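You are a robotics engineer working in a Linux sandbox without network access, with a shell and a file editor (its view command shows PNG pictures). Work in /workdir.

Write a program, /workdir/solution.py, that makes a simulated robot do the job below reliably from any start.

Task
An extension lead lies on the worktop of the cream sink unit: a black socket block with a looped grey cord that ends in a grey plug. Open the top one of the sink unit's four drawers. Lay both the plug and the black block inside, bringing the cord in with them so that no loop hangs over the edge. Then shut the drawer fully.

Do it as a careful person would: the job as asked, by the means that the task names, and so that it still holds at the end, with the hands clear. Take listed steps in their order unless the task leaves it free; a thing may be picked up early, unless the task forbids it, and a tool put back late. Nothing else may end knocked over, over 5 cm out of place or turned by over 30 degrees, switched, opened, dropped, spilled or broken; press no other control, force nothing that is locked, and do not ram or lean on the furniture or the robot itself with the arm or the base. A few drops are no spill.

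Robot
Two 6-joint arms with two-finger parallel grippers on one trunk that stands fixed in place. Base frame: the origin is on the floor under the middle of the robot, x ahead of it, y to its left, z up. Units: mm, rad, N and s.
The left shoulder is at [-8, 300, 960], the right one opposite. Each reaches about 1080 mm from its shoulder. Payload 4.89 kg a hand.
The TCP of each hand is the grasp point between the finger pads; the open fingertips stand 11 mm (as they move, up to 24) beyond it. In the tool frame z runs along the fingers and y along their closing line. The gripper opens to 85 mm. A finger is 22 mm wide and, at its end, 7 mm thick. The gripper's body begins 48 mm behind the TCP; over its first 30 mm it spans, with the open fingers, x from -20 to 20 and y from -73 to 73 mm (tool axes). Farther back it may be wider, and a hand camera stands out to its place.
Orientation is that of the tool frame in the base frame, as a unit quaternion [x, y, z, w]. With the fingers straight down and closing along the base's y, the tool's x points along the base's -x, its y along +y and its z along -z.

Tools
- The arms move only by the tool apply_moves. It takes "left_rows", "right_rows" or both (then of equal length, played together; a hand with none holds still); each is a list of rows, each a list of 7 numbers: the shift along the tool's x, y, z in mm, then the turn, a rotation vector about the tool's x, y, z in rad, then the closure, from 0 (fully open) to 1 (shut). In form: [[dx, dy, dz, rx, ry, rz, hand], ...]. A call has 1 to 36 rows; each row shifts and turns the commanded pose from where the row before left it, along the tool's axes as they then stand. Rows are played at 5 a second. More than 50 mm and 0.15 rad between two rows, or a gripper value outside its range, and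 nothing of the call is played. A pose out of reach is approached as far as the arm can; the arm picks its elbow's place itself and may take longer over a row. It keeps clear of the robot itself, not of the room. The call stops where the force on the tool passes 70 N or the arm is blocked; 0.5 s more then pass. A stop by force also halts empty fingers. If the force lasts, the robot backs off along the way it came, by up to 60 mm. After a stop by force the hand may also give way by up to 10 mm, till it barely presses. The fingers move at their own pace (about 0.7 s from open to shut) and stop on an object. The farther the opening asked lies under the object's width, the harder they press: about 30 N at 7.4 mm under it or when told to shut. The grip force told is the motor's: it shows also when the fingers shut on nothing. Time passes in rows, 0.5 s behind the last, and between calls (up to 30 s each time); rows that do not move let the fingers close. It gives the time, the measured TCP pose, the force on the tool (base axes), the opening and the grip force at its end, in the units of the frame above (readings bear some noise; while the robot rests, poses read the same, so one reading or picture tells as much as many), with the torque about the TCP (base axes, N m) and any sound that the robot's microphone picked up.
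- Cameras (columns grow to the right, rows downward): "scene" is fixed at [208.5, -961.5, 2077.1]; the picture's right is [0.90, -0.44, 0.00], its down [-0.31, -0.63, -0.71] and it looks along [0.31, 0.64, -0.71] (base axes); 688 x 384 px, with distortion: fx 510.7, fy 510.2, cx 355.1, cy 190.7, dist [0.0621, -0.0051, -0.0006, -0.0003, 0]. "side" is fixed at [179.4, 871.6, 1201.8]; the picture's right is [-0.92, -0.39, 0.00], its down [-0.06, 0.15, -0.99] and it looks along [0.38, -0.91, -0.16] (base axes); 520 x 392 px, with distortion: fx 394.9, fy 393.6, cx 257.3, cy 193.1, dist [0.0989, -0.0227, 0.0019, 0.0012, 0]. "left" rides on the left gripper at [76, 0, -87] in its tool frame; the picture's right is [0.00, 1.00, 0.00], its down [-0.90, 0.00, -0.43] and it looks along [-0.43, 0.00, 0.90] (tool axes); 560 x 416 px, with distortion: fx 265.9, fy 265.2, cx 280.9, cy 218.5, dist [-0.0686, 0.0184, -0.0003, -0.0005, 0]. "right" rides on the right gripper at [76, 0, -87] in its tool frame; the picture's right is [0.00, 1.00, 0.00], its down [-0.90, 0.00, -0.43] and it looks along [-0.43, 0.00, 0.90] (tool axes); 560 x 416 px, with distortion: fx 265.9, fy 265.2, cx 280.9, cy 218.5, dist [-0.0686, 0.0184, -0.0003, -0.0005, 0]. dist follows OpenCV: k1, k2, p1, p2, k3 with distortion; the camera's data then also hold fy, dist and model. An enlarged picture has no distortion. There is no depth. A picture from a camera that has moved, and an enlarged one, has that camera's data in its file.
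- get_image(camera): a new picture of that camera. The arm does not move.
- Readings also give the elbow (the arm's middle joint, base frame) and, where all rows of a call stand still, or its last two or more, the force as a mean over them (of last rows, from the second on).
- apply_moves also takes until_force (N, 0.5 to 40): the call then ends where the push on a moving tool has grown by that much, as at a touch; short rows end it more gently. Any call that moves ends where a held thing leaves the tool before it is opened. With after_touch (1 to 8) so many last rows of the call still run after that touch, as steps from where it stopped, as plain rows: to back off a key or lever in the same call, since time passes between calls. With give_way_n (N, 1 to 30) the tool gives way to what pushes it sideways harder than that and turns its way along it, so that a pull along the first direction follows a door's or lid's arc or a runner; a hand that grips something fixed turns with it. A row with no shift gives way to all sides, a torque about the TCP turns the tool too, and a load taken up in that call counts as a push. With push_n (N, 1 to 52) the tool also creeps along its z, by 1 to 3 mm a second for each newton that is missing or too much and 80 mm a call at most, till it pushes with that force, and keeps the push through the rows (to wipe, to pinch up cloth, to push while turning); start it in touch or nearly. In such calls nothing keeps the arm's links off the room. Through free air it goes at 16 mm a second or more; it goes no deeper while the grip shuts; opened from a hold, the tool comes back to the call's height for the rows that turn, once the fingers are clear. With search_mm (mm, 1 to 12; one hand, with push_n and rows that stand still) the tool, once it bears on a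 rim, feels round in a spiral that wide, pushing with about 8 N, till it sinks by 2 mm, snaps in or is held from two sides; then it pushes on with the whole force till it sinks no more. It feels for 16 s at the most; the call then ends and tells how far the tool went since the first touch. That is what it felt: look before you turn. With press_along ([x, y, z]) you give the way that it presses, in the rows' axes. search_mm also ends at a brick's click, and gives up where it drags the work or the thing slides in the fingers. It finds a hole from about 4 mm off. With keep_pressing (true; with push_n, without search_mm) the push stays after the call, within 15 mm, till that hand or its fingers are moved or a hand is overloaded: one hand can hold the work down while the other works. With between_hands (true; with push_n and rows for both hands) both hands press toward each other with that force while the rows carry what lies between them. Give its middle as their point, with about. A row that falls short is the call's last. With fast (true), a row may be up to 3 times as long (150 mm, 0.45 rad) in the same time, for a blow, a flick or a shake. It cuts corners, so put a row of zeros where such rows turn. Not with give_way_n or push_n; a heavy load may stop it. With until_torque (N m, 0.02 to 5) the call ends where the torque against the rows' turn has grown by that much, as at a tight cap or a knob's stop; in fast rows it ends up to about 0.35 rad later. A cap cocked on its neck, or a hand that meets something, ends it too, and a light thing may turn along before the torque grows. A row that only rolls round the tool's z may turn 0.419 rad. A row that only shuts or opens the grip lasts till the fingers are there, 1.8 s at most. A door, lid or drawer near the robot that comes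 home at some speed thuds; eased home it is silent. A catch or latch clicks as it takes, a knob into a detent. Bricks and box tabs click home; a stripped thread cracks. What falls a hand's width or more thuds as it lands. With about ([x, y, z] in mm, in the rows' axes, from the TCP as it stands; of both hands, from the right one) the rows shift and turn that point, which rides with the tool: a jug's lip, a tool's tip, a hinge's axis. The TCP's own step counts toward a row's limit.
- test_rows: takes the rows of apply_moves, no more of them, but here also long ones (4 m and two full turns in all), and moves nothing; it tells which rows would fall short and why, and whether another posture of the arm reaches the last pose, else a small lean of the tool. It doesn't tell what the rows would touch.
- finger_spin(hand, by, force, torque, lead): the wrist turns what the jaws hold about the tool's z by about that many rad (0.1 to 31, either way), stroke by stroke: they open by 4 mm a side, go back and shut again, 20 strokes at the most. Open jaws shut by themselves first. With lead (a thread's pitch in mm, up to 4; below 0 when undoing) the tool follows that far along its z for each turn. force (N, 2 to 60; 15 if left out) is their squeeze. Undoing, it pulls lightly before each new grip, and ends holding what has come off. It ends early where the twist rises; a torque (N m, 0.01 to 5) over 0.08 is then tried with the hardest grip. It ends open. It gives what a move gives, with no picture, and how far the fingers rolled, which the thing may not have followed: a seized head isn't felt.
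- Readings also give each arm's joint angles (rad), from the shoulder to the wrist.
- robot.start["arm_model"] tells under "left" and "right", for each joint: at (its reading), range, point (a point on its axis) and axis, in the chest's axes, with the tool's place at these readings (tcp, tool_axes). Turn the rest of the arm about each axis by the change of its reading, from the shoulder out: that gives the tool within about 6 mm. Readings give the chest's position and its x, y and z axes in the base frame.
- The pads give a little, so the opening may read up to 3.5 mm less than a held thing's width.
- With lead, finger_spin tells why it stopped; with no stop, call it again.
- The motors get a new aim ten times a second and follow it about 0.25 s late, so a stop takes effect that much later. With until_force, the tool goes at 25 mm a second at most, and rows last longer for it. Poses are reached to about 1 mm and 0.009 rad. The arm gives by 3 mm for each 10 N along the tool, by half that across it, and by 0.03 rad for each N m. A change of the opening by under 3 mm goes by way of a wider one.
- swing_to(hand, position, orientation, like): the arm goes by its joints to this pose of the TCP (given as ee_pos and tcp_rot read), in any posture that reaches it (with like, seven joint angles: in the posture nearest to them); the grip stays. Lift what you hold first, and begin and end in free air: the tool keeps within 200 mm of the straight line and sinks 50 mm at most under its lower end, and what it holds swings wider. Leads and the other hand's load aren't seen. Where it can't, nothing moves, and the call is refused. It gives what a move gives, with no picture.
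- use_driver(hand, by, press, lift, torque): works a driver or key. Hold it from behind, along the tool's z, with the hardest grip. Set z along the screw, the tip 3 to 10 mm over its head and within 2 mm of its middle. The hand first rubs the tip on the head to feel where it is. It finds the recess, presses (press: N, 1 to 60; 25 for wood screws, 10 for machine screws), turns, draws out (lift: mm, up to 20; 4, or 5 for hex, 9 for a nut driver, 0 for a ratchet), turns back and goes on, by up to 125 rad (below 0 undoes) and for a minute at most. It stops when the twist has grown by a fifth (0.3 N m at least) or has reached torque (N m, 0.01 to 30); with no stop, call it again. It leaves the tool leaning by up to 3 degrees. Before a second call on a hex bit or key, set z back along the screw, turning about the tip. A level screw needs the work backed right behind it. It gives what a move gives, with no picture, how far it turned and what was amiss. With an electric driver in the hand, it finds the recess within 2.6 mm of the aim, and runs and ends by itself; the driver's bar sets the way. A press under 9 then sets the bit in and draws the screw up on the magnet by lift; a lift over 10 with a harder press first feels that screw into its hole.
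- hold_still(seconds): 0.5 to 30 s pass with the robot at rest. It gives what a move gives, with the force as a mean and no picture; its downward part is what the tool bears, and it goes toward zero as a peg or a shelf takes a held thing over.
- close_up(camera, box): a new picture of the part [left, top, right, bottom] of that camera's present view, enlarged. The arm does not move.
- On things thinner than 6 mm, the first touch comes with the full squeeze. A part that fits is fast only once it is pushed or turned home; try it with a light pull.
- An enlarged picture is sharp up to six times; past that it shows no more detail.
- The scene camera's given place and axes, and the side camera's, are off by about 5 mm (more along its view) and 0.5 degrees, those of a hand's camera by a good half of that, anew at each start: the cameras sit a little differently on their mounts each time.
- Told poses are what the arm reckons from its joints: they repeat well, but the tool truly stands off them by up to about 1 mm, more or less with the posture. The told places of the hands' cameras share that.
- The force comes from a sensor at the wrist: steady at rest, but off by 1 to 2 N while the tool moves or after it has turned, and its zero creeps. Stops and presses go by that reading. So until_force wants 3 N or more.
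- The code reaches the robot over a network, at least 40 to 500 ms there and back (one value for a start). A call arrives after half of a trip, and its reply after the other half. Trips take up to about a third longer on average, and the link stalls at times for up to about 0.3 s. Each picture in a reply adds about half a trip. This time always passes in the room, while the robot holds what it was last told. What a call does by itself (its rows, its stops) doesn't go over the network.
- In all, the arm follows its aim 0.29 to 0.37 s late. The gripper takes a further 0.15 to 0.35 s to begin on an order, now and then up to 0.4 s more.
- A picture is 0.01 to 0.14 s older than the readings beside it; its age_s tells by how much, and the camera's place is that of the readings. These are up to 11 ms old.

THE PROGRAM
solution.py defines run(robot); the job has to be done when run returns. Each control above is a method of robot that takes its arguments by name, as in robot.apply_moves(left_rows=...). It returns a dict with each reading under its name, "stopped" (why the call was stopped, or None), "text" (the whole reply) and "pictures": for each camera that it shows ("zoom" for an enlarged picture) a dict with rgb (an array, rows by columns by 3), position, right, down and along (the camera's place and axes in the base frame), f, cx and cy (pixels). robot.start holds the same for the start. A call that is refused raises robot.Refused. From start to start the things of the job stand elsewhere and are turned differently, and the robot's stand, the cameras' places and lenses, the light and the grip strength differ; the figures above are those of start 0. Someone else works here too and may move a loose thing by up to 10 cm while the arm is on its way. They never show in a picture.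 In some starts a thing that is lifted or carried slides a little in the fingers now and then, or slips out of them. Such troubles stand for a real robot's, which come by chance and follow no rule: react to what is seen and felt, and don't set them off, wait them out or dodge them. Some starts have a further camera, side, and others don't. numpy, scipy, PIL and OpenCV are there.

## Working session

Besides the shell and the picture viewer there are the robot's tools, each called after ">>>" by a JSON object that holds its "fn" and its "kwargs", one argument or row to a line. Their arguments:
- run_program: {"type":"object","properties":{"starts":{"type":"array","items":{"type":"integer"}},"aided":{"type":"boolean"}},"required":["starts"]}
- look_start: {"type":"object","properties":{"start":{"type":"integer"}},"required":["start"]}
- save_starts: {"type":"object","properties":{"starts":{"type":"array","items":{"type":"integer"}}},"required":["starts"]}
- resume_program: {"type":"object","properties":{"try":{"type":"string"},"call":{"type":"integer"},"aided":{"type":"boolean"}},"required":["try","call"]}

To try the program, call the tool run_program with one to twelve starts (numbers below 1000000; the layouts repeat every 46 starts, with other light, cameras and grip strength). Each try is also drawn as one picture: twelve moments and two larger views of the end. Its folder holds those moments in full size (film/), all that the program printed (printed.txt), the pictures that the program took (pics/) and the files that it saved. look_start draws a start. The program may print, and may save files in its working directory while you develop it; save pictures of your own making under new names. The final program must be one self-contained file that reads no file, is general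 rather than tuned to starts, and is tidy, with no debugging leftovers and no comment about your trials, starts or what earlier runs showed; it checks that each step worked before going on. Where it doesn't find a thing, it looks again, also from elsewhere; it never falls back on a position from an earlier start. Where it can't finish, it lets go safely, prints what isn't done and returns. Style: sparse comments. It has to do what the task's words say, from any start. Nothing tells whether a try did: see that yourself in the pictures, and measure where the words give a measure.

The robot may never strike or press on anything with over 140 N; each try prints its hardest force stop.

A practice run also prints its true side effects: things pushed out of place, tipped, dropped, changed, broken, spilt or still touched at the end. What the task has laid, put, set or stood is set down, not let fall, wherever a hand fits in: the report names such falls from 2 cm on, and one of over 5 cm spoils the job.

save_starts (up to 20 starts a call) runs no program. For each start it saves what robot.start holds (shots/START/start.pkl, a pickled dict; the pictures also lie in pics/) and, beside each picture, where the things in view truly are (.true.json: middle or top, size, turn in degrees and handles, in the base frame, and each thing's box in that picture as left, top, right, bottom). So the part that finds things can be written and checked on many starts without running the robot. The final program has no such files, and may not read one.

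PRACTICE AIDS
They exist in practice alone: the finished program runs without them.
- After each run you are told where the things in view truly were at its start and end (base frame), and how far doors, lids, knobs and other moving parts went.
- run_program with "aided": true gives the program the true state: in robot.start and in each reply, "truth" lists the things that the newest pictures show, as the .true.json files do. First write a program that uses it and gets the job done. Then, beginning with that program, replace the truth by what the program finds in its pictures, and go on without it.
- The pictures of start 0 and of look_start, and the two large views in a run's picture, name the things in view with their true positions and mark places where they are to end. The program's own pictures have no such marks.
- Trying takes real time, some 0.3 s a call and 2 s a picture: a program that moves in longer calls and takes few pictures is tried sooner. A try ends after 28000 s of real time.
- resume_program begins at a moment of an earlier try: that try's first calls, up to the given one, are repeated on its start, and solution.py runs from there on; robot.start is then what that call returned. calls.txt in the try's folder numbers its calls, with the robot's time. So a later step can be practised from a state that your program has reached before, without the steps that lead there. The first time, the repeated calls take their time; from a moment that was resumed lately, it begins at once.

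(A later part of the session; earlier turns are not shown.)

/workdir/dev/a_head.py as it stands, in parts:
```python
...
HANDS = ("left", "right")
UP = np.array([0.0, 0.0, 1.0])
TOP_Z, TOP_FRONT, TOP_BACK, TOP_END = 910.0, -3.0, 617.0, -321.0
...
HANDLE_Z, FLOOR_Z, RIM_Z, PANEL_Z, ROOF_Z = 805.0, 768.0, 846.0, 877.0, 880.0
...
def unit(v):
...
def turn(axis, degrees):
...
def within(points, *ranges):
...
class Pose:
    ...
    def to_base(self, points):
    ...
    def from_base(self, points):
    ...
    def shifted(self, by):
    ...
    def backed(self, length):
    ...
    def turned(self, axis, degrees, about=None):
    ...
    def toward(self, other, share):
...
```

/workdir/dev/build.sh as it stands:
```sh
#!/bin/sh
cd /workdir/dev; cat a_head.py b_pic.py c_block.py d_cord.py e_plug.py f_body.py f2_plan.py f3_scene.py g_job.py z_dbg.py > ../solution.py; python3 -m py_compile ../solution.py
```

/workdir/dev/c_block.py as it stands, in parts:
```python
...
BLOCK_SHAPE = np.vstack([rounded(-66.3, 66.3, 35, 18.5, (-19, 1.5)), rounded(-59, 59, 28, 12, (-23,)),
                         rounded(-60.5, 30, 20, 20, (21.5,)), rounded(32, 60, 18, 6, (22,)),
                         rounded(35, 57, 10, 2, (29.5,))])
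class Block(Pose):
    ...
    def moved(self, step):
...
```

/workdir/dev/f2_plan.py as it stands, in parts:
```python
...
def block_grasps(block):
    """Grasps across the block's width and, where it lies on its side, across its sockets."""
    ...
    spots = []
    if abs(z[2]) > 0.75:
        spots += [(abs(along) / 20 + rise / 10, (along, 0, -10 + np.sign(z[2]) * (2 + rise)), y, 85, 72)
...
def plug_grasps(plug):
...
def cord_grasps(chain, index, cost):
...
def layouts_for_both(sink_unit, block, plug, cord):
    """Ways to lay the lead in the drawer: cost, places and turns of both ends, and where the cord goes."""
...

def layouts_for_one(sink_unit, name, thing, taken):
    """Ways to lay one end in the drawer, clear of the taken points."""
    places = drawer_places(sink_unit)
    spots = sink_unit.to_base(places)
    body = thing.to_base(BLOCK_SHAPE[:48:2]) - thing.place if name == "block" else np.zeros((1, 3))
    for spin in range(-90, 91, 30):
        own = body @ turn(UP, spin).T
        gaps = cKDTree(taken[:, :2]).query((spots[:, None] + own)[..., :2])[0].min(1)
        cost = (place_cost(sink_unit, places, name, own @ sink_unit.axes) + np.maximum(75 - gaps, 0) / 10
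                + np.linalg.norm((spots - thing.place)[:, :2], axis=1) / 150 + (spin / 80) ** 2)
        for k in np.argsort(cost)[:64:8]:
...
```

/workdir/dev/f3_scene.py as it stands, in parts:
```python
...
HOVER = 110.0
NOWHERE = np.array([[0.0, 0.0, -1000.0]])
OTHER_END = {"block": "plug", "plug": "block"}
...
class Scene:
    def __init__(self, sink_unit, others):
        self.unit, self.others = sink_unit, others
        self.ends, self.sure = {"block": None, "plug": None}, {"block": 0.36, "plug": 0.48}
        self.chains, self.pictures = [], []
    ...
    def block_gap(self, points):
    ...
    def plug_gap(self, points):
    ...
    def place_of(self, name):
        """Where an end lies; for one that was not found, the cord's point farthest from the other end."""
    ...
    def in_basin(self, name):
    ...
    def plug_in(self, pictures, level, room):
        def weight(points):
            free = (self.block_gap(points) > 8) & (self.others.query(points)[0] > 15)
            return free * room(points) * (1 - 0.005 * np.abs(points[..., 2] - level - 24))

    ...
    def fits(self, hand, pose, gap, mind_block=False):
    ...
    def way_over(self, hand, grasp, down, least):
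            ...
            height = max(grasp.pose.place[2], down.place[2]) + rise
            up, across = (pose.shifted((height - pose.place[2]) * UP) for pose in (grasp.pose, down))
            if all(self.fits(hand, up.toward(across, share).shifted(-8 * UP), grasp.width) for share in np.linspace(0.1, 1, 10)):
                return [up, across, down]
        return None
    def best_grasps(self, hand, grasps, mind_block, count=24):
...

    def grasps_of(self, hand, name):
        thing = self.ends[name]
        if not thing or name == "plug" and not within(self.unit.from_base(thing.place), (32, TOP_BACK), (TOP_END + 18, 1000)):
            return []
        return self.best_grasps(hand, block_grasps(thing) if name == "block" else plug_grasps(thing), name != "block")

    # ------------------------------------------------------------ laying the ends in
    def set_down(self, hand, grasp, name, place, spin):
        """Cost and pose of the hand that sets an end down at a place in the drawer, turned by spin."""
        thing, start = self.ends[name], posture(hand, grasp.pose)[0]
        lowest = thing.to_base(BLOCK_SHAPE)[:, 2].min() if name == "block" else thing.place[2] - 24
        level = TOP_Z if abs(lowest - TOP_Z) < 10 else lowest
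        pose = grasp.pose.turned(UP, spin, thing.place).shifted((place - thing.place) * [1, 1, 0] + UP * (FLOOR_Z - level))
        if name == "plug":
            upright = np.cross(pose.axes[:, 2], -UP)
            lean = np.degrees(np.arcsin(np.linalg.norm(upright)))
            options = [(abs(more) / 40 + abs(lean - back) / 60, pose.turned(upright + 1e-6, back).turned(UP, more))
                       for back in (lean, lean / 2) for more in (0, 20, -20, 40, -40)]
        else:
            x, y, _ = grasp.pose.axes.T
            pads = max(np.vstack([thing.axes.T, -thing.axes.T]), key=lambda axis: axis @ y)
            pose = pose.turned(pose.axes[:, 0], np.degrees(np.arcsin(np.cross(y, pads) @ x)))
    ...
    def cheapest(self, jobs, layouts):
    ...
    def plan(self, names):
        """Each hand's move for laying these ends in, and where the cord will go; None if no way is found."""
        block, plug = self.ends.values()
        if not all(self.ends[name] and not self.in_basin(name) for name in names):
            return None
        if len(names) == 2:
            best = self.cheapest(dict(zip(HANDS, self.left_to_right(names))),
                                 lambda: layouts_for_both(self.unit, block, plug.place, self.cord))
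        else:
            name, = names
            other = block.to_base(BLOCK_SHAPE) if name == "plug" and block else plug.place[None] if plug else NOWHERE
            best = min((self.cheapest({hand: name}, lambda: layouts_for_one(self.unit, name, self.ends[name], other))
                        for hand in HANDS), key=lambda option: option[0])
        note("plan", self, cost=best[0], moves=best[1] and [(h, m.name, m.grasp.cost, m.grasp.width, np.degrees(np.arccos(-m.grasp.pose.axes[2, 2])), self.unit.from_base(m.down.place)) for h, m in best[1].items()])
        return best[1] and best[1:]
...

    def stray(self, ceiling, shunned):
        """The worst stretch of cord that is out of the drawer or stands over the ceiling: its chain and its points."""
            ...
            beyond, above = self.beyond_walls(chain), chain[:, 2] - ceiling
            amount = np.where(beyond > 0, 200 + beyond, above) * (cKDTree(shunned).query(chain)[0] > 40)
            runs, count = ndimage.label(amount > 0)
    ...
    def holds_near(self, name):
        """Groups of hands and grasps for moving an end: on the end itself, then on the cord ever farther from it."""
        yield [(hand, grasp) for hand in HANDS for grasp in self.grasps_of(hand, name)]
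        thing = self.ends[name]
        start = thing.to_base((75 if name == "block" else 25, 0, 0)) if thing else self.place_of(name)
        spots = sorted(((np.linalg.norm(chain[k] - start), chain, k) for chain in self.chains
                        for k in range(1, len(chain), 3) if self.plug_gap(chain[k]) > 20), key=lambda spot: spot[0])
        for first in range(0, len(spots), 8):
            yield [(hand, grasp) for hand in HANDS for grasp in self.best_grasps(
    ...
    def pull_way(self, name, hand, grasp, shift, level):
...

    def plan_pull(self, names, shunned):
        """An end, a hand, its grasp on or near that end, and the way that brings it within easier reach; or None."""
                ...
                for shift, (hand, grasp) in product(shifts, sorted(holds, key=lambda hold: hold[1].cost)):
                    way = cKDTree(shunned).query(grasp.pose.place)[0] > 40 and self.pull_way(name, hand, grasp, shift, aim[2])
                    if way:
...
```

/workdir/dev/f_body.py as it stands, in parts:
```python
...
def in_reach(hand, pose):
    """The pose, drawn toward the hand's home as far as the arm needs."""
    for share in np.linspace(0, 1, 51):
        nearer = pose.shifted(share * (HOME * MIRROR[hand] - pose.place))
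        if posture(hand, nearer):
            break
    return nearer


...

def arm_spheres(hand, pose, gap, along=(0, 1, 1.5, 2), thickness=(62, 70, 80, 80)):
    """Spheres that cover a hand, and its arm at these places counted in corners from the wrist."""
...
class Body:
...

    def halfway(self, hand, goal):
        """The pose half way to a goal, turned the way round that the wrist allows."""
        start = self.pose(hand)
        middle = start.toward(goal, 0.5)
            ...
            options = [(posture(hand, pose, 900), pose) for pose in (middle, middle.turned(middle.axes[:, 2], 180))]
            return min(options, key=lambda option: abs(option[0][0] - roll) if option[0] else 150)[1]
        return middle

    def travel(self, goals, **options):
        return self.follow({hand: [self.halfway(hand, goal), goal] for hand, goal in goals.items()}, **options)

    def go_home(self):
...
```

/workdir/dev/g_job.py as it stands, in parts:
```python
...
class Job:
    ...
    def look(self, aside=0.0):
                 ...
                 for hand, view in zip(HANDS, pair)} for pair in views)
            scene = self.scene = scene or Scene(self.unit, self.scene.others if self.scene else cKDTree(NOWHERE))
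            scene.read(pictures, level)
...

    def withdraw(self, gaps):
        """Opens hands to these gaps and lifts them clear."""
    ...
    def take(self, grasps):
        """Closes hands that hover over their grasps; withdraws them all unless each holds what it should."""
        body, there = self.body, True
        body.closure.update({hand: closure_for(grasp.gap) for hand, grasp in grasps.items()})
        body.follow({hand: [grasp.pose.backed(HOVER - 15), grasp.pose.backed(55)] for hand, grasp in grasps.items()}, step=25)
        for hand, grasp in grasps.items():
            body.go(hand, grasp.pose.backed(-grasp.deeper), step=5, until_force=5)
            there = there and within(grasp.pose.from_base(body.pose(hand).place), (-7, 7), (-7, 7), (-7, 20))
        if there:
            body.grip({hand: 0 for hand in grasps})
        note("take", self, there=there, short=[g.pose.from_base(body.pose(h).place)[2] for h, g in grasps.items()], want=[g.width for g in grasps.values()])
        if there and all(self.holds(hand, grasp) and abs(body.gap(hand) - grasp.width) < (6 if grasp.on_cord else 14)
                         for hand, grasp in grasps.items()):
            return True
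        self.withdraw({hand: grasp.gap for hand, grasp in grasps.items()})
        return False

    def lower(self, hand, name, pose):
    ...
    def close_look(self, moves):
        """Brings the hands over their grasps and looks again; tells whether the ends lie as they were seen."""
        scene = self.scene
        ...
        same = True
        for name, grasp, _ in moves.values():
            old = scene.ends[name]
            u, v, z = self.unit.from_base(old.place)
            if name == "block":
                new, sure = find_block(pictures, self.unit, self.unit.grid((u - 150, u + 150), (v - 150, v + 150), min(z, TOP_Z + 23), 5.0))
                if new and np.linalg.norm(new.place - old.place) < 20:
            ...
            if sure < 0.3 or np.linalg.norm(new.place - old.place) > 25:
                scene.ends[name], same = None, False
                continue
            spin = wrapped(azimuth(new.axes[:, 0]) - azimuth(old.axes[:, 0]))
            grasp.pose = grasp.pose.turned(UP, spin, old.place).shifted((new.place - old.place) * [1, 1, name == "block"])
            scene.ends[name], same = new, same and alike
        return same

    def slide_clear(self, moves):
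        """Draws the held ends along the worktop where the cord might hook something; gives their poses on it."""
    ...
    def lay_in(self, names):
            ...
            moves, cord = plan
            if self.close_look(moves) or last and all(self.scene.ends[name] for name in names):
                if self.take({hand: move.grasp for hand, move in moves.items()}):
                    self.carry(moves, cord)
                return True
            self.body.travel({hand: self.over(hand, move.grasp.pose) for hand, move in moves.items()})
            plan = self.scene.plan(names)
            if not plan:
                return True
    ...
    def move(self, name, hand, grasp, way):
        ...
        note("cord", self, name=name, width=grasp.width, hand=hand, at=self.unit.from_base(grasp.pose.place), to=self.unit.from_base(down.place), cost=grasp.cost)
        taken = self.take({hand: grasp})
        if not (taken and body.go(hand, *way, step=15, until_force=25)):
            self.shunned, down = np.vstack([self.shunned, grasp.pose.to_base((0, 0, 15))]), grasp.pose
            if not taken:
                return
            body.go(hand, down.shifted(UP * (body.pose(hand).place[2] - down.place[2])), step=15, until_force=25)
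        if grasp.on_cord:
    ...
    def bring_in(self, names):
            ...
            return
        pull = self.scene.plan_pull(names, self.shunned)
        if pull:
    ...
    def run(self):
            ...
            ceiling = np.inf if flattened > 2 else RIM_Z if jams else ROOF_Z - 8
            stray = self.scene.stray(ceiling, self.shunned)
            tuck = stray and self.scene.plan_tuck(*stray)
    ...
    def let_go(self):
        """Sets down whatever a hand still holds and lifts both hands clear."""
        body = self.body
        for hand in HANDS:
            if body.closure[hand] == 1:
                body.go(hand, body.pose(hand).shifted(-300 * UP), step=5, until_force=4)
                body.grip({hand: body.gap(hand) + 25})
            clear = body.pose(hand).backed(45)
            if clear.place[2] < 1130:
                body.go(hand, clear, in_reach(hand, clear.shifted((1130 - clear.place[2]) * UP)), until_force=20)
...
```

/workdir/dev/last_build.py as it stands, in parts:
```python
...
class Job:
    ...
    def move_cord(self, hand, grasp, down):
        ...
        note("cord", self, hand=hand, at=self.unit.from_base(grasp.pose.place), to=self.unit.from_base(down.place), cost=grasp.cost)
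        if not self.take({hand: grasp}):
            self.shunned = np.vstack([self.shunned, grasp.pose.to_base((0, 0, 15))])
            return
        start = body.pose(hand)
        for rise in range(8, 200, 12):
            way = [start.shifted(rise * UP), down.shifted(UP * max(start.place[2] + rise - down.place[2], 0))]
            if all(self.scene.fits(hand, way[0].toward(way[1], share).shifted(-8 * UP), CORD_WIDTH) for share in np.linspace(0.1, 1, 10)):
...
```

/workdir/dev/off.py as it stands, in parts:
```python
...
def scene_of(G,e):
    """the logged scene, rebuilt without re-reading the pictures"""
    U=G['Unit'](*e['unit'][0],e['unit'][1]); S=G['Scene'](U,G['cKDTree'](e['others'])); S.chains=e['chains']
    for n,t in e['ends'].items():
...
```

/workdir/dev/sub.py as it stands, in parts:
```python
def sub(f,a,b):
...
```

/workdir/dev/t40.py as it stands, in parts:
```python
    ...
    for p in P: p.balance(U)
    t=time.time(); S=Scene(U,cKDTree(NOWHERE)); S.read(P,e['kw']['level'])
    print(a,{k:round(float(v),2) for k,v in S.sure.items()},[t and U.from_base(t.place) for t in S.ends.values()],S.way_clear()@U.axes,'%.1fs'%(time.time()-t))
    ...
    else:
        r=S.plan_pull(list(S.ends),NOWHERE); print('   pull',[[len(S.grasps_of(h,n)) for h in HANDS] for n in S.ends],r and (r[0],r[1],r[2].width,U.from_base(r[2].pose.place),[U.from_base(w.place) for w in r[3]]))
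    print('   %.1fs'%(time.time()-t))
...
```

```bash
cd /workdir/dev; python3 - <<'E'
from sub import sub
f='f_body.py'
sub(f,'''    for share in np.linspace(0, 1, 51):
        nearer = pose.shifted(share * (HOME * MIRROR[hand] - pose.place))
        if posture(hand, nearer):
            break
    return nearer
''','''    nearer = (pose.shifted(share * (HOME * MIRROR[hand] - pose.place)) for share in np.linspace(0, 1, 51))
    return next((option for option in nearer if posture(hand, option)), pose)
''')
sub(f,'thickness=(62, 70, 80, 80)','thickness=(62, 70, 77, 77)')
sub(f,'''    def halfway(self, hand, goal):
        """The pose half way to a goal, turned the way round that the wrist allows."""
''','''    def way_to(self, hand, goal):
        """Poses in reach that lead to a goal, turning the way round that the wrist allows."""
''')
sub(f,'''            return min(options, key=lambda option: abs(option[0][0] - roll) if option[0] else 150)[1]
        return middle

    def travel(self, goals, **options):
        return self.follow({hand: [self.halfway(hand, goal), goal] for hand, goal in goals.items()}, **options)
''','''            middle = min(options, key=lambda option: abs(option[0][0] - roll) if option[0] else 150)[1]
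        return [in_reach(hand, pose) for pose in (start.toward(middle, 0.5), middle, middle.toward(goal, 0.5))] + [goal]

    def travel(self, goals, **options):
        return self.follow({hand: self.way_to(hand, goal) for hand, goal in goals.items()}, **options)
''')
sub('f2_plan.py','abs(z[2]) > 0.75','abs(z[2]) > 0.6')

f='f3_scene.py'
sub(f,'''    def __init__(self, sink_unit, others):
        self.unit, self.others = sink_unit, others
''','''    """What one look has shown; others holds points on other things, shunned those where the cord could not be moved."""

    def __init__(self, sink_unit, others, shunned):
        self.unit, self.others, self.shunned = sink_unit, others, cKDTree(shunned)
''')
sub(f,'''            free = (self.block_gap(points) > 8) & (self.others.query(points)[0] > 15)
''','''            free = np.interp(self.block_gap(points), (7, 8, 40, 90), (0, 0.75, 0.75, 1)) * (self.others.query(points)[0] > 15)
''')
sub(f,'''    def grasps_of(self, hand, name):
        thing = self.ends[name]
        if not thing or name == "plug" and not within(self.unit.from_base(thing.place), (32, TOP_BACK), (TOP_END + 18, 1000)):
            return []
        return self.best_grasps(hand, block_grasps(thing) if name == "block" else plug_grasps(thing), name != "block")
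''','''    def cord_near(self, name):
        """Spots on the cord by their distance from an end: that distance, the chain and the index in it."""
        block = self.ends["block"]
        start = block.to_base((75, 0, 0)) if name == "block" and block else self.place_of(name)
        plug = self.place_of("plug")
        return sorted(((np.linalg.norm(chain[k] - start), chain, k) for chain in self.chains for k in range(1, len(chain), 3)
                       if np.linalg.norm(chain[k] - plug) > 44 and self.shunned.query(chain[k])[0] > 30), key=lambda spot: spot[0])

    def grasps_of(self, hand, name):
        """Grasps on an end; a plug may also be held by the cord just behind it, as it must at the worktop's edge."""
        thing = self.ends[name]
        if name == "block":
            return self.best_grasps(hand, block_grasps(thing), False) if thing else []
        grasps = [grasp for far, chain, k in self.cord_near(name)[:4] if far < 100
                  for grasp in cord_grasps(chain, k, 4 + far / 25)]
        if thing and within(self.unit.from_base(thing.place), (32, TOP_BACK), (TOP_END + 18, 1000)):
            grasps += plug_grasps(thing)
        return self.best_grasps(hand, grasps, True)
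''')
sub(f,'''        thing, start = self.ends[name], posture(hand, grasp.pose)[0]
        lowest = thing.to_base(BLOCK_SHAPE)[:, 2].min() if name == "block" else thing.place[2] - 24
        level = TOP_Z if abs(lowest - TOP_Z) < 10 else lowest
        pose = grasp.pose.turned(UP, spin, thing.place).shifted((place - thing.place) * [1, 1, 0] + UP * (FLOOR_Z - level))
''','''        block, origin, start = self.ends["block"], self.place_of(name), posture(hand, grasp.pose)[0]
        lowest = block.to_base(BLOCK_SHAPE)[:, 2].min() if name == "block" else origin[2] - 24
        level = TOP_Z if abs(lowest - TOP_Z) < 10 or grasp.on_cord else lowest
        pose = grasp.pose.turned(UP, spin, origin).shifted((place - origin) * [1, 1, 0] + UP * (FLOOR_Z - level))
''')
sub(f,'''            options = [(abs(more) / 40 + abs(lean - back) / 60, pose.turned(upright + 1e-6, back).turned(UP, more))
                       for back in (lean, lean / 2) for more in (0, 20, -20, 40, -40)]
''','''            best = 0 if grasp.on_cord else lean
            options = [(abs(more) / 40 + abs(best - back) / 60, pose.turned(upright + 1e-6, back).turned(UP, more, place))
                       for back in (best, lean / 2) for more in (0, 20, -20, 40, -40)]
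''')
sub(f,'np.vstack([thing.axes.T, -thing.axes.T])','np.vstack([block.axes.T, -block.axes.T])')
sub(f,'''        block, plug = self.ends.values()
        if not all(self.ends[name] and not self.in_basin(name) for name in names):
            return None
''','''        block, plug = self.ends["block"], self.place_of("plug")
        if any(self.in_basin(name) for name in names) or not self.ends["plug"] and plug[2] < TOP_Z:
            return None
''')
sub(f,'layouts_for_both(self.unit, block, plug.place, self.cord)','layouts_for_both(self.unit, block, plug, self.cord)')
sub(f,'''            other = block.to_base(BLOCK_SHAPE) if name == "plug" and block else plug.place[None] if plug else NOWHERE
            best = min((self.cheapest({hand: name}, lambda: layouts_for_one(self.unit, name, self.ends[name], other))
                        for hand in HANDS), key=lambda option: option[0])
''','''            shapes = {"block": block.to_base(BLOCK_SHAPE[:48:2]) if block else NOWHERE, "plug": plug[None]}
            best = min((self.cheapest({hand: name}, lambda: layouts_for_one(
                self.unit, name, self.place_of(name), shapes[name], shapes[OTHER_END[name]])) for hand in HANDS),
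                key=lambda option: option[0])
''')
sub('f2_plan.py','''def layouts_for_one(sink_unit, name, thing, taken):
    """Ways to lay one end in the drawer, clear of the taken points."""
''','''def layouts_for_one(sink_unit, name, origin, shape, taken):
    """Ways to lay one end, now at origin, in the drawer and clear of the taken points."""
''')
sub('f2_plan.py','''    body = thing.to_base(BLOCK_SHAPE[:48:2]) - thing.place if name == "block" else np.zeros((1, 3))
''','')
sub('f2_plan.py','own = body @ turn(UP, spin).T','own = (shape - origin) @ turn(UP, spin).T')
sub('f2_plan.py','(spots - thing.place)','(spots - origin)')
sub(f,'def stray(self, ceiling, shunned):','def stray(self, ceiling):')
sub(f,'(cKDTree(shunned).query(chain)[0] > 40)','(self.shunned.query(chain)[0] > 30)')
sub(f,'''        yield [(hand, grasp) for hand in HANDS for grasp in self.grasps_of(hand, name)]
        thing = self.ends[name]
        start = thing.to_base((75 if name == "block" else 25, 0, 0)) if thing else self.place_of(name)
        spots = sorted(((np.linalg.norm(chain[k] - start), chain, k) for chain in self.chains
                        for k in range(1, len(chain), 3) if self.plug_gap(chain[k]) > 20), key=lambda spot: spot[0])
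''','''        yield [(hand, grasp) for hand in HANDS for grasp in self.grasps_of(hand, name)
               if self.shunned.query(grasp.pose.place)[0] > 30]
        spots = self.cord_near(name)
''')
sub(f,'def plan_pull(self, names, shunned):','def plan_pull(self, names):')
sub(f,'way = cKDTree(shunned).query(grasp.pose.place)[0] > 40 and self.pull_way(','way = self.pull_way(')

f='g_job.py'
sub(f,'''Scene(self.unit, self.scene.others if self.scene else cKDTree(NOWHERE))''','''Scene(self.unit, self.scene.others if self.scene else cKDTree(NOWHERE), self.shunned)''')
sub(f,'self.scene.plan_pull(names, self.shunned)','self.scene.plan_pull(names)')
sub(f,'self.scene.stray(ceiling, self.shunned)','self.scene.stray(ceiling)')
sub(f,'''        if there and all(self.holds(hand, grasp) and abs(body.gap(hand) - grasp.width) < (6 if grasp.on_cord else 14)
                         for hand, grasp in grasps.items()):
            return True
        self.withdraw({hand: grasp.gap for hand, grasp in grasps.items()})
        return False
''','''        missed = [grasp for hand, grasp in grasps.items()
                  if not (self.holds(hand, grasp) and abs(body.gap(hand) - grasp.width) < (6 if grasp.on_cord else 14))]
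        for grasp in missed:
            if grasp.on_cord:
                self.shun(grasp)
        if missed or not there:
            self.withdraw({hand: grasp.gap for hand, grasp in grasps.items()})
        return there and not missed
''')
sub(f,'''    def withdraw(self, gaps):''','''    def shun(self, grasp):
        self.shunned = np.vstack([self.shunned, grasp.pose.to_base((0, 0, 15))])

    def withdraw(self, gaps):''')
sub(f,'''        taken = self.take({hand: grasp})
        if not (taken and body.go(hand, *way, step=15, until_force=25)):
            self.shunned, down = np.vstack([self.shunned, grasp.pose.to_base((0, 0, 15))]), grasp.pose
            if not taken:
                return
            body.go(''','''        if not self.take({hand: grasp}):
            return
        if not body.go(hand, *way, step=15, until_force=25):
            self.shun(grasp)
            down = grasp.pose
            body.go(''')
sub(f,'''        """Brings the hands over their grasps and looks again; tells whether the ends lie as they were seen."""''',
'''        """Brings the hands over their grasps and looks again; tells whether the ends are there, and turned as before."""''')
sub(f,'''        for name, grasp, _ in moves.values():
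            old = scene.ends[name]
''','''        for name, grasp, _ in moves.values():
            if grasp.on_cord:
                continue
            old = scene.ends[name]
''')
sub(f,'''                scene.ends[name], same = None, False
                continue
''','''                return False, False
''')
sub(f,'''        return same

    def slide_clear''','''        return True, same

    def slide_clear''')
sub(f,'''            if self.close_look(moves) or last and all(self.scene.ends[name] for name in names):
                if self.take({hand: move.grasp for hand, move in moves.items()}):
                    self.carry(moves, cord)
                return True
            self.body.travel({hand: self.over(hand, move.grasp.pose) for hand, move in moves.items()})
            plan = self.scene.plan(names)
''','''            there, same = self.close_look(moves)
            if there and (same or last):
                if self.take({hand: move.grasp for hand, move in moves.items()}):
                    self.carry(moves, cord)
                return True
            self.body.travel({hand: self.over(hand, move.grasp.pose) for hand, move in moves.items()})
            plan = there and self.scene.plan(names)
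''')
sub('off.py',"G['cKDTree'](e['others']))","G['cKDTree'](e['others']),G['NOWHERE'])")
sub('t40.py','S=Scene(U,cKDTree(NOWHERE))','S=Scene(U,cKDTree(NOWHERE),NOWHERE)'); sub('t40.py','list(S.ends),NOWHERE','list(S.ends)')
E
./build.sh; python3 t40.py 016 4:0 21:0 23:0; python3 t40.py 018 41:0 41:1 41:7 41:19;  python3 t43.py 018 36:3
```

```text
4:0 {'block': 0.72, 'plug': 0.63} [array([ 95.,  22., 940.]), array([  26., -303.,  934.])] [0. 0. 0.] 5.0s
   plan cost=9.97 moves=[('left', 'block', (0.048865264870588766), 72, (1.2216316217646999), ([-254.,   91.,  790.])), ('right', 'plug', (8.584820965993087), 8, (32.10229117081968), ([-101., -12
   0.9s
21:0 {'block': 0.74, 'plug': 0.58} [array([ 40., 131., 932.]), array([  57., -312.,  934.])] [0. 0. 0.] 4.5s
   plan cost=9.55 moves=[('left', 'block', (0.5328149627036076), 72, (0.8203740675903625), ([-281.,  135.,  787.])), ('right', 'plug', (8.034717067236398), 8, (12.000000000000018), ([-219., -154
   feed length=249.78 room=236.74 rise=70 back=3.03 first=42.89 second=30.0
   0.7s
23:0 {'block': 0.68, 'plug': 0.9} [array([114.,  97., 933.]), array([ 336., -151.,  938.])] [0. 0. 0.] 4.4s
   plan cost=6.35 moves=[('left', 'block', (3.619572970945496), 72, (12.596762290166328), ([-131.,  180.,  793.])), ('right', 'plug', (0.8702040816326531), 40, (9.999999999999975), ([-131., -120
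   feed length=298.43 room=117.71 rise=70 back=89.98 first=34.73 second=30.0
   0.7s
41:0 {'block': 0.72, 'plug': 0.48} [array([446.,  99., 940.]), None] [-103.  -38.    0.] 5.1s
   plan cost=inf moves=None
   pull [[0, 0], [0, 20]] ('block', 'left', 8, array([344., 144., 951.]), [array([344., 144., 986.]), array([159., 221., 986.]), array([159., 221., 948.])])
   2.6s
41:1 {'block': 0.76, 'plug': 0.48} [array([284.,  20., 940.]), None] [0. 0. 0.] 5.3s
   pull [[24, 24], [0, 24]] ('block', 'left', 72, array([282.,  44., 950.]), [array([282.,  44., 985.]), array([134., 101., 985.]), array([134., 101., 950.])])
   2.3s
41:7 {'block': 0.78, 'plug': 0.48} [array([274.,  23., 940.]), None] [0. 0. 0.] 4.5s
   pull [[24, 24], [2, 24]] ('block', 'left', 72, array([262.,  26., 952.]), [array([262.,  26., 987.]), array([124.,  79., 987.]), array([124.,  79., 952.])])
   2.5s
41:19 {'block': 0.71, 'plug': 0.72} [array([129.,  72., 941.]), array([ 184., -286.,  934.])] [0. 0. 0.] 6.1s
   plan cost=7.81 moves=[('left', 'block', (6.228281247753913), 72, (45.70703119384783), ([-142.,   94.,  814.])), ('right', 'plug', (0.0), 40, (0.0), ([-296., -185.,  791.]))]
   2.8s
36:3 block axes (rows x,y,z) [ 0.5  -0.87  0.02 -0.86 -0.5  -0.13  0.12  0.05 -0.99] [307.68 632.07 766.44]
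  left 1620 466 [np.int64(4), np.int64(4), np.int64(192), np.int64(322)] 4 [(np.float64(3.3), 72, [0.2, 0.1, -1.0]), (np.float64(3.3), 72, [0.2, 0.1, -1.0]), (np.float64(3.9), 72, [0.2, 0.1, -1.0])] plug 0
  right 1620 0 [0, 0, 0, 0] 0 [] plug 0
  aim [110. 310. 910.]
    [ 95.47 329.72 957.89] [True, True, True] False
    [ 95.47 329.72 957.89] [True, True, True] False
    [ 89.5  340.12 957.7 ] [True, True, True] False
    [ 89.5  340.12 957.7 ] [True, True, True] False
```

```bash
cd /workdir/dev; python3 - <<'E'
from sub import sub
f='f3_scene.py'
sub(f,'and plug[2] < TOP_Z:','and plug[2] < ROOF_Z:')
sub(f,'''            up, across = (pose.shifted((height - pose.place[2]) * UP) for pose in (grasp.pose, down))
            if all(self.fits(hand, up.toward(across, share).shifted(-8 * UP), grasp.width) for share in np.linspace(0.1, 1, 10)):
''','''            up, across = (in_reach(hand, pose.shifted((height - pose.place[2]) * UP)) for pose in (grasp.pose, down))
            passing = [grasp.pose.toward(up, 0.5)] + [up.toward(across, share).shifted(-8 * UP) for share in np.linspace(0.1, 1, 10)]
            if all(self.fits(hand, pose, grasp.width) for pose in passing):
''')
E
./build.sh; python3 t40.py 018 41:1 41:7;  python3 t43.py 018 36:3
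```

```text
41:1 {'block': 0.76, 'plug': 0.48} [array([284.,  20., 940.]), None] [0. 0. 0.] 5.9s
   plan cost=11.13 moves=[('left', 'block', (2.4949026277692736), 72, (32.37256569423185), ([-182.,  159.,  808.])), ('right', 'plug', (8.18581274061666), 8, (15.000000000000018), ([-166., -116.,
   0.8s
41:7 {'block': 0.78, 'plug': 0.48} [array([274.,  23., 940.]), None] [0. 0. 0.] 6.6s
   plan cost=15.15 moves=[('left', 'block', (5.666890766867171), 72, (46.67226917167927), ([-221.,  130.,  813.])), ('right', 'plug', (7.222962918561497), 8, (0.0), ([-139., -114.,  798.]))]
   4.1s
36:3 block axes (rows x,y,z) [ 0.5  -0.87  0.02 -0.86 -0.5  -0.13  0.12  0.05 -0.99] [307.68 632.07 766.44]
  left 1620 466 [np.int64(4), np.int64(4), np.int64(192), np.int64(322)] 4 [(np.float64(3.3), 72, [0.2, 0.1, -1.0]), (np.float64(3.3), 72, [0.2, 0.1, -1.0]), (np.float64(3.9), 72, [0.2, 0.1, -1.0])] plug 0
  right 1620 0 [0, 0, 0, 0] 0 [] plug 0
  aim [110. 310. 910.]
    [ 95.47 329.72 957.89] [True, True, True] True
    [ 95.47 329.72 957.89] [True, True, True] True
    [ 89.5  340.12 957.7 ] [True, True, True] True
    [ 89.5  340.12 957.7 ] [True, True, True] True
```

```bash
cd /workdir/dev; python3 - <<'E'
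from sub import sub
f='g_job.py'
sub(f,'''        body, there = self.body, True
        body.closure.update({hand: closure_for(grasp.gap) for hand, grasp in grasps.items()})
        body.follow({hand: [grasp.pose.backed(HOVER - 15), grasp.pose.backed(55)] for hand, grasp in grasps.items()}, step=25)
        for hand, grasp in grasps.items():
            body.go(hand, grasp.pose.backed(-grasp.deeper), step=5, until_force=5)
            there = there and within(grasp.pose.from_base(body.pose(hand).place), (-7, 7), (-7, 7), (-7, 20))
''','''        body = self.body
        body.closure.update({hand: closure_for(grasp.gap) for hand, grasp in grasps.items()})
        there = body.follow({hand: [grasp.pose.backed(HOVER - 15), grasp.pose.backed(55)] for hand, grasp in grasps.items()}, step=25)
        for hand, grasp in grasps.items() if there else ():
            body.go(hand, grasp.pose.backed(-grasp.deeper), step=5, until_force=5)
            there = there and within(grasp.pose.from_base(body.pose(hand).place), (-7, 7), (-7, 7), (-7, 20))
''')
E
./build.sh
```

```text
(no output)
```

>>> {"fn": "run_program", "kwargs": {
  "starts": [82,87,50,67,46,47,48,49,51,52,53,54],
  "aided": true
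}}

```text
start 82: the program ran to its end; ended at 345 s after 142 calls; force stops 0; side effects: extension block on the floor; extension plug on the floor; picture: runs/019_start82/film.png
truly, at the start (base frame, mm): top sink unit drawer middle [974.0, -189.0, 787.0], slid to 0.0 (shut 0.0, open 475.0); extension plug middle [1119.0, -47.0, 926.0], turned 78.0 degrees; extension block middle [1037.0, 443.0, 769.0], turned -61.0 degrees
truly, at the end (base frame, mm): top sink unit drawer middle [515.0, -189.0, 787.0], slid to 459.5 (shut 0.0, open 475.0); extension plug middle [99.0, 242.0, 17.0], turned -49.0 degrees; top sink unit drawer inside top [581.0, -189.0, 768.0], turned -90.0 degrees; extension block middle [614.0, 100.0, 23.0], turned -105.0 degrees; tap spout middle [1200.0, 540.0, 1182.0], turned to 0.0 degrees (shut 0.0, open 60.0); tap lever middle [1278.0, 480.0, 982.0], turned to -0.0 degrees (shut 0.0, open 40.0)
truly, parts that move: top sink unit drawer slides from 0 (shut) to 475 (open) mm: 0 at the start, 0 to 459.5 on the way, 459.5 at the end; second sink unit drawer slides from 0 (shut) to 475 (open) mm: 0 at the start, 0 to 0 on the way, 0 at the end; third sink unit drawer slides from 0 (shut) to 475 (open) mm: 0 at the start, 0 to 0 on the way, 0 at the end; soap pump slides from 0 (shut) to 13 (open) mm: -0 at the start, -0 to -0 on the way, -0 at the end; tap spout turns from 0 (shut) to 60 (open) degrees: 0 at the start, 0 to 0 on the way, 0 at the end; tap lever turns from 0 (shut) to 40 (open) degrees: -0 at the start, -0 to -0 on the way, -0 at the end; right sink unit sink cupboard door turns from 0 (shut) to 94 (open) degrees: 0 at the start, 0 to 0 on the way, 0 at the end; extension block switch turns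 from -10 (shut) to 10 (open) degrees: -9.5 at the start, -9.5 to 10 on the way, 10 at the end
Not done: the lead is not shut away in the drawer, because the extension lead was not found.

start 87: the program ran to its end; ended at 314 s after 129 calls; force stops 0; side effects: none; picture: runs/019_start87/film.png
truly, at the start (base frame, mm): top sink unit drawer middle [925.0, -39.0, 787.0], slid to 0.0 (shut 0.0, open 475.0); extension plug middle [909.0, -377.0, 932.0], turned 48.0 degrees; extension block middle [1125.0, 60.0, 942.0], turned 64.0 degrees
truly, at the end (base frame, mm): top sink unit drawer middle [925.0, -39.0, 787.0], slid to 0.0 (shut 0.0, open 475.0); extension plug middle [955.0, -276.0, 789.0], turned 89.0 degrees; extension block middle [1012.0, 67.0, 796.0], turned 47.0 degrees
truly, parts that move: top sink unit drawer slides from 0 (shut) to 475 (open) mm: 0 at the start, 0 to 462.5 on the way, 0 at the end; second sink unit drawer slides from 0 (shut) to 475 (open) mm: 0 at the start, 0 to 0 on the way, 0 at the end; third sink unit drawer slides from 0 (shut) to 475 (open) mm: 0 at the start, 0 to 0 on the way, 0 at the end; soap pump slides from 0 (shut) to 13 (open) mm: -0 at the start, -0 to -0 on the way, -0 at the end; tap spout turns from 0 (shut) to 60 (open) degrees: 0 at the start, 0 to 0 on the way, 0 at the end; extension block switch turns from -10 (shut) to 10 (open) degrees: 8.3 at the start, 7.7 to 8.3 on the way, 7.7 at the end

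start 50: the program ran to its end; ended at 152 s after 64 calls; force stops 0; side effects: none; picture: runs/019_start50/film.png
truly, at the start (base frame, mm): top sink unit drawer middle [964.0, 273.0, 787.0], slid to 0.0 (shut 0.0, open 475.0); extension plug middle [1010.0, -103.0, 928.0], turned 40.0 degrees; extension block middle [841.0, 184.0, 938.0], turned 123.0 degrees; extension block switch middle [815.0, 220.0, 967.0], turned to -10.0 degrees (shut -10.0, open 10.0); extension lead middle [859.0, 202.0, 931.0]
truly, at the end (base frame, mm): top sink unit drawer middle [964.0, 273.0, 787.0], slid to -0.0 (shut 0.0, open 475.0); extension plug middle [1197.0, 268.0, 785.0], turned 84.0 degrees; extension block middle [875.0, 314.0, 801.0], turned -176.0 degrees
truly, parts that move: top sink unit drawer slides from 0 (shut) to 475 (open) mm: 0 at the start, 0 to 462.5 on the way, -0 at the end; extension block switch turns from -10 (shut) to 10 (open) degrees: -10 at the start, -10 to -10 on the way, -10 at the end; second sink unit drawer slides from 0 (shut) to 475 (open) mm: 0 at the start, 0 to 0 on the way, 0 at the end; third sink unit drawer slides from 0 (shut) to 475 (open) mm: 0 at the start, 0 to 0 on the way, 0 at the end; soap pump slides from 0 (shut) to 13 (open) mm: -0 at the start, -0 to -0 on the way, -0 at the end

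start 67: the program ran to its end; ended at 199 s after 93 calls; force stops 0; side effects: none; picture: runs/019_start67/film.png
truly, at the start (base frame, mm): top sink unit drawer middle [1025.0, 61.0, 787.0], slid to 0.0 (shut 0.0, open 475.0); extension plug middle [813.0, -249.0, 928.0], turned 23.0 degrees; extension block middle [818.0, 192.0, 933.0], turned 43.0 degrees; extension block switch middle [851.0, 224.0, 959.0], turned to -10.0 degrees (shut -10.0, open 10.0)
truly, at the end (base frame, mm): top sink unit drawer middle [1025.0, 61.0, 787.0], slid to -0.0 (shut 0.0, open 475.0); extension plug middle [953.0, -111.0, 786.0], turned 3.0 degrees; extension block middle [962.0, 197.0, 790.0], turned 50.0 degrees
truly, parts that move: top sink unit drawer slides from 0 (shut) to 475 (open) mm: 0 at the start, 0 to 460.3 on the way, -0 at the end; extension block switch turns from -10 (shut) to 10 (open) degrees: -10 at the start, -10 to -10 on the way, -10 at the end; second sink unit drawer slides from 0 (shut) to 475 (open) mm: 0 at the start, 0 to 0 on the way, 0 at the end; third sink unit drawer slides from 0 (shut) to 475 (open) mm: 0 at the start, 0 to 0 on the way, 0 at the end; soap pump slides from 0 (shut) to 13 (open) mm: -0 at the start, -0 to -0 on the way, -0 at the end

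start 46: the program ran to its end; ended at 311 s after 149 calls; force stops 0; side effects: none; picture: runs/019_start46/film.png
truly, at the start (base frame, mm): top sink unit drawer middle [924.0, -139.0, 787.0], slid to 0.0 (shut 0.0, open 475.0); extension plug middle [837.0, -202.0, 930.0], turned -32.0 degrees; extension block middle [977.0, 109.0, 938.0], turned -2.0 degrees
truly, at the end (base frame, mm): top sink unit drawer middle [481.0, -139.0, 787.0], slid to 443.2 (shut 0.0, open 475.0); extension plug middle [435.0, -355.0, 788.0], turned -15.0 degrees; top sink unit drawer inside top [548.0, -139.0, 768.0], turned -90.0 degrees; extension block middle [506.0, -20.0, 796.0], turned -3.0 degrees
truly, parts that move: top sink unit drawer slides from 0 (shut) to 475 (open) mm: 0 at the start, 0 to 463.5 on the way, 443.2 at the end; second sink unit drawer slides from 0 (shut) to 475 (open) mm: 0 at the start, 0 to 0 on the way, 0 at the end; third sink unit drawer slides from 0 (shut) to 475 (open) mm: 0 at the start, 0 to 0 on the way, 0 at the end; soap pump slides from 0 (shut) to 13 (open) mm: -0 at the start, -0 to -0 on the way, -0 at the end; extension block switch turns from -10 (shut) to 10 (open) degrees: 9.4 at the start, 9.2 to 9.4 on the way, 9.2 at the end
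Not done: the lead is not shut away in the drawer, because the drawer jams before it is shut.

start 47: the program ran to its end; ended at 242 s after 116 calls; force stops 0; side effects: none; picture: runs/019_start47/film.png
truly, at the start (base frame, mm): top sink unit drawer middle [925.0, -139.0, 787.0], slid to 0.0 (shut 0.0, open 475.0); extension plug middle [794.0, -209.0, 930.0], turned 74.0 degrees; extension block middle [820.0, 176.0, 941.0], turned -69.0 degrees
truly, at the end (base frame, mm): top sink unit drawer middle [484.0, -139.0, 787.0], slid to 440.7 (shut 0.0, open 475.0); extension plug middle [500.0, -372.0, 788.0], turned 55.0 degrees; top sink unit drawer inside top [550.0, -139.0, 768.0], turned -90.0 degrees; extension block middle [492.0, -4.0, 801.0], turned -34.0 degrees
truly, parts that move: top sink unit drawer slides from 0 (shut) to 475 (open) mm: 0 at the start, 0 to 462.9 on the way, 440.7 at the end; extension block switch turns from -10 (shut) to 10 (open) degrees: -10 at the start, -10 to -10 on the way, -10 at the end; second sink unit drawer slides from 0 (shut) to 475 (open) mm: 0 at the start, 0 to 0 on the way, 0 at the end; third sink unit drawer slides from 0 (shut) to 475 (open) mm: 0 at the start, 0 to 0 on the way, 0 at the end; soap pump slides from 0 (shut) to 13 (open) mm: -0 at the start, -0 to -0 on the way, -0 at the end
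Not done: the lead is not shut away in the drawer, because the drawer jams before it is shut.

start 48: the program ran to its end; ended at 167 s after 66 calls; force stops 0; side effects: none; picture: runs/019_start48/film.png
truly, at the start (base frame, mm): top sink unit drawer middle [875.0, -39.0, 787.0], slid to 0.0 (shut 0.0, open 475.0); extension plug middle [846.0, -227.0, 928.0], turned 35.0 degrees; extension block middle [662.0, 1.0, 942.0], turned 83.0 degrees; extension block switch middle [648.0, 49.0, 926.0], turned to -10.0 degrees (shut -10.0, open 10.0)
truly, at the end (base frame, mm): top sink unit drawer middle [875.0, -39.0, 787.0], slid to -0.0 (shut 0.0, open 475.0); extension plug middle [777.0, -206.0, 786.0], turned -24.0 degrees; extension block middle [888.0, 66.0, 800.0], turned 27.0 degrees
truly, parts that move: top sink unit drawer slides from 0 (shut) to 475 (open) mm: 0 at the start, 0 to 411.3 on the way, -0 at the end; extension block switch turns from -10 (shut) to 10 (open) degrees: -10 at the start, -10 to -10 on the way, -10 at the end; second sink unit drawer slides from 0 (shut) to 475 (open) mm: 0 at the start, 0 to 0 on the way, 0 at the end; third sink unit drawer slides from 0 (shut) to 475 (open) mm: 0 at the start, 0 to 0 on the way, 0 at the end; soap pump slides from 0 (shut) to 13 (open) mm: -0 at the start, -0 to -0 on the way, -0 at the end

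start 49: the program ran to its end; ended at 171 s after 77 calls; force stops 0; side effects: none; picture: runs/019_start49/film.png
truly, at the start (base frame, mm): top sink unit drawer middle [825.0, -39.0, 787.0], slid to 0.0 (shut 0.0, open 475.0); extension plug middle [684.0, -201.0, 930.0], turned 148.0 degrees; extension block middle [841.0, 143.0, 933.0], turned -26.0 degrees; extension lead middle [732.0, 41.0, 928.0]; extension block switch middle [882.0, 123.0, 959.0], turned to -10.0 degrees (shut -10.0, open 10.0)
truly, at the end (base frame, mm): top sink unit drawer middle [825.0, -39.0, 787.0], slid to -0.0 (shut 0.0, open 475.0); extension plug middle [704.0, -123.0, 785.0], turned 112.0 degrees; extension block middle [832.0, 86.0, 799.0], turned -76.0 degrees
truly, parts that move: top sink unit drawer slides from 0 (shut) to 475 (open) mm: 0 at the start, 0 to 360.5 on the way, -0 at the end; extension block switch turns from -10 (shut) to 10 (open) degrees: -10 at the start, -10 to -10 on the way, -10 at the end; second sink unit drawer slides from 0 (shut) to 475 (open) mm: 0 at the start, 0 to 0 on the way, 0 at the end; third sink unit drawer slides from 0 (shut) to 475 (open) mm: 0 at the start, 0 to 0 on the way, 0 at the end; soap pump slides from 0 (shut) to 13 (open) mm: -0 at the start, -0 to -0 on the way, -0 at the end; tap spout turns from 0 (shut) to 60 (open) degrees: 0 at the start, 0 to 0 on the way, 0 at the end

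start 51: the program ran to its end; ended at 219 s after 86 calls; force stops 0; side effects: none; picture: runs/019_start51/film.png
truly, at the start (base frame, mm): top sink unit drawer middle [925.0, -39.0, 787.0], slid to 0.0 (shut 0.0, open 475.0); extension plug middle [1084.0, -185.0, 940.0], turned -3.0 degrees; extension block middle [1023.0, 66.0, 941.0], turned 62.0 degrees
truly, at the end (base frame, mm): top sink unit drawer middle [925.0, -39.0, 787.0], slid to -0.0 (shut 0.0, open 475.0); extension plug middle [960.0, -222.0, 796.0], turned 11.0 degrees; extension block middle [857.0, 84.0, 798.0], turned 59.0 degrees
truly, parts that move: top sink unit drawer slides from 0 (shut) to 475 (open) mm: 0 at the start, 0 to 461.6 on the way, -0 at the end; second sink unit drawer slides from 0 (shut) to 475 (open) mm: 0 at the start, 0 to 0 on the way, 0 at the end; extension block switch turns from -10 (shut) to 10 (open) degrees: -8.7 at the start, -8.7 to -4.2 on the way, -4.3 at the end; third sink unit drawer slides from 0 (shut) to 475 (open) mm: 0 at the start, 0 to 0 on the way, 0 at the end; soap pump slides from 0 (shut) to 13 (open) mm: -0 at the start, -0 to -0 on the way, -0 at the end

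start 52: the program ran to its end; ended at 225 s after 85 calls; force stops 0; side effects: none; picture: runs/019_start52/film.png
truly, at the start (base frame, mm): top sink unit drawer middle [1024.0, -139.0, 787.0], slid to 0.0 (shut 0.0, open 475.0); extension plug middle [919.0, -277.0, 931.0], turned 167.0 degrees; extension block middle [1073.0, 227.0, 933.0], turned 92.0 degrees
truly, at the end (base frame, mm): top sink unit drawer middle [1024.0, -139.0, 787.0], slid to 0.0 (shut 0.0, open 475.0); extension plug middle [1080.0, -368.0, 788.0], turned -149.0 degrees; extension block middle [1107.0, 1.0, 794.0], turned 49.0 degrees
truly, parts that move: top sink unit drawer slides from 0 (shut) to 475 (open) mm: 0 at the start, 0 to 463.9 on the way, 0 at the end; second sink unit drawer slides from 0 (shut) to 475 (open) mm: 0 at the start, 0 to 0 on the way, 0 at the end; third sink unit drawer slides from 0 (shut) to 475 (open) mm: 0 at the start, 0 to 0 on the way, 0 at the end; extension block switch turns from -10 (shut) to 10 (open) degrees: -10 at the start, -10 to -10 on the way, -10 at the end; soap pump slides from 0 (shut) to 13 (open) mm: -0 at the start, -0 to -0 on the way, -0 at the end

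start 53: the program ran to its end; ended at 166 s after 67 calls; force stops 0; side effects: none; picture: runs/019_start53/film.png
truly, at the start (base frame, mm): top sink unit drawer middle [825.0, -39.0, 787.0], slid to 0.0 (shut 0.0, open 475.0); extension plug middle [686.0, -333.0, 931.0], turned -14.0 degrees; extension block middle [890.0, 229.0, 933.0], turned 98.0 degrees; extension block switch middle [883.0, 275.0, 959.0], turned to -10.0 degrees (shut -10.0, open 10.0); extension lead middle [854.0, 27.0, 919.0]
truly, at the end (base frame, mm): top sink unit drawer middle [825.0, -39.0, 787.0], slid to 0.0 (shut 0.0, open 475.0); extension plug middle [739.0, -255.0, 789.0], turned -37.0 degrees; extension block middle [789.0, 99.0, 798.0], turned 130.0 degrees
truly, parts that move: top sink unit drawer slides from 0 (shut) to 475 (open) mm: 0 at the start, 0 to 360.8 on the way, 0 at the end; extension block switch turns from -10 (shut) to 10 (open) degrees: -10 at the start, -10 to -10 on the way, -10 at the end; second sink unit drawer slides from 0 (shut) to 475 (open) mm: 0 at the start, 0 to 0 on the way, 0 at the end; third sink unit drawer slides from 0 (shut) to 475 (open) mm: 0 at the start, 0 to 0 on the way, 0 at the end; soap pump slides from 0 (shut) to 13 (open) mm: -0 at the start, -0 to -0 on the way, -0 at the end

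start 54: the program ran to its end; ended at 222 s after 96 calls; force stops 0; side effects: none; picture: runs/019_start54/film.png
truly, at the start (base frame, mm): top sink unit drawer middle [825.0, 11.0, 787.0], slid to 0.0 (shut 0.0, open 475.0); extension plug middle [918.0, -171.0, 931.0], turned -32.0 degrees; extension block middle [851.0, 130.0, 942.0], turned 76.0 degrees; extension block switch middle [844.0, 179.0, 925.0], turned to -10.0 degrees (shut -10.0, open 10.0)
truly, at the end (base frame, mm): top sink unit drawer middle [825.0, 11.0, 787.0], slid to 0.0 (shut 0.0, open 475.0); extension plug middle [701.0, -148.0, 790.0], turned -66.0 degrees; extension block middle [736.0, 199.0, 799.0], turned 1.0 degrees
truly, parts that move: top sink unit drawer slides from 0 (shut) to 475 (open) mm: 0 at the start, 0 to 360.8 on the way, 0 at the end; extension block switch turns from -10 (shut) to 10 (open) degrees: -10 at the start, -10 to -10 on the way, -10 at the end; second sink unit drawer slides from 0 (shut) to 475 (open) mm: 0 at the start, 0 to 0 on the way, 0 at the end; third sink unit drawer slides from 0 (shut) to 475 (open) mm: 0 at the start, 0 to 0 on the way, 0 at the end; soap pump slides from 0 (shut) to 13 (open) mm: -0 at the start, -0 to -0 on the way, -0 at the end
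```

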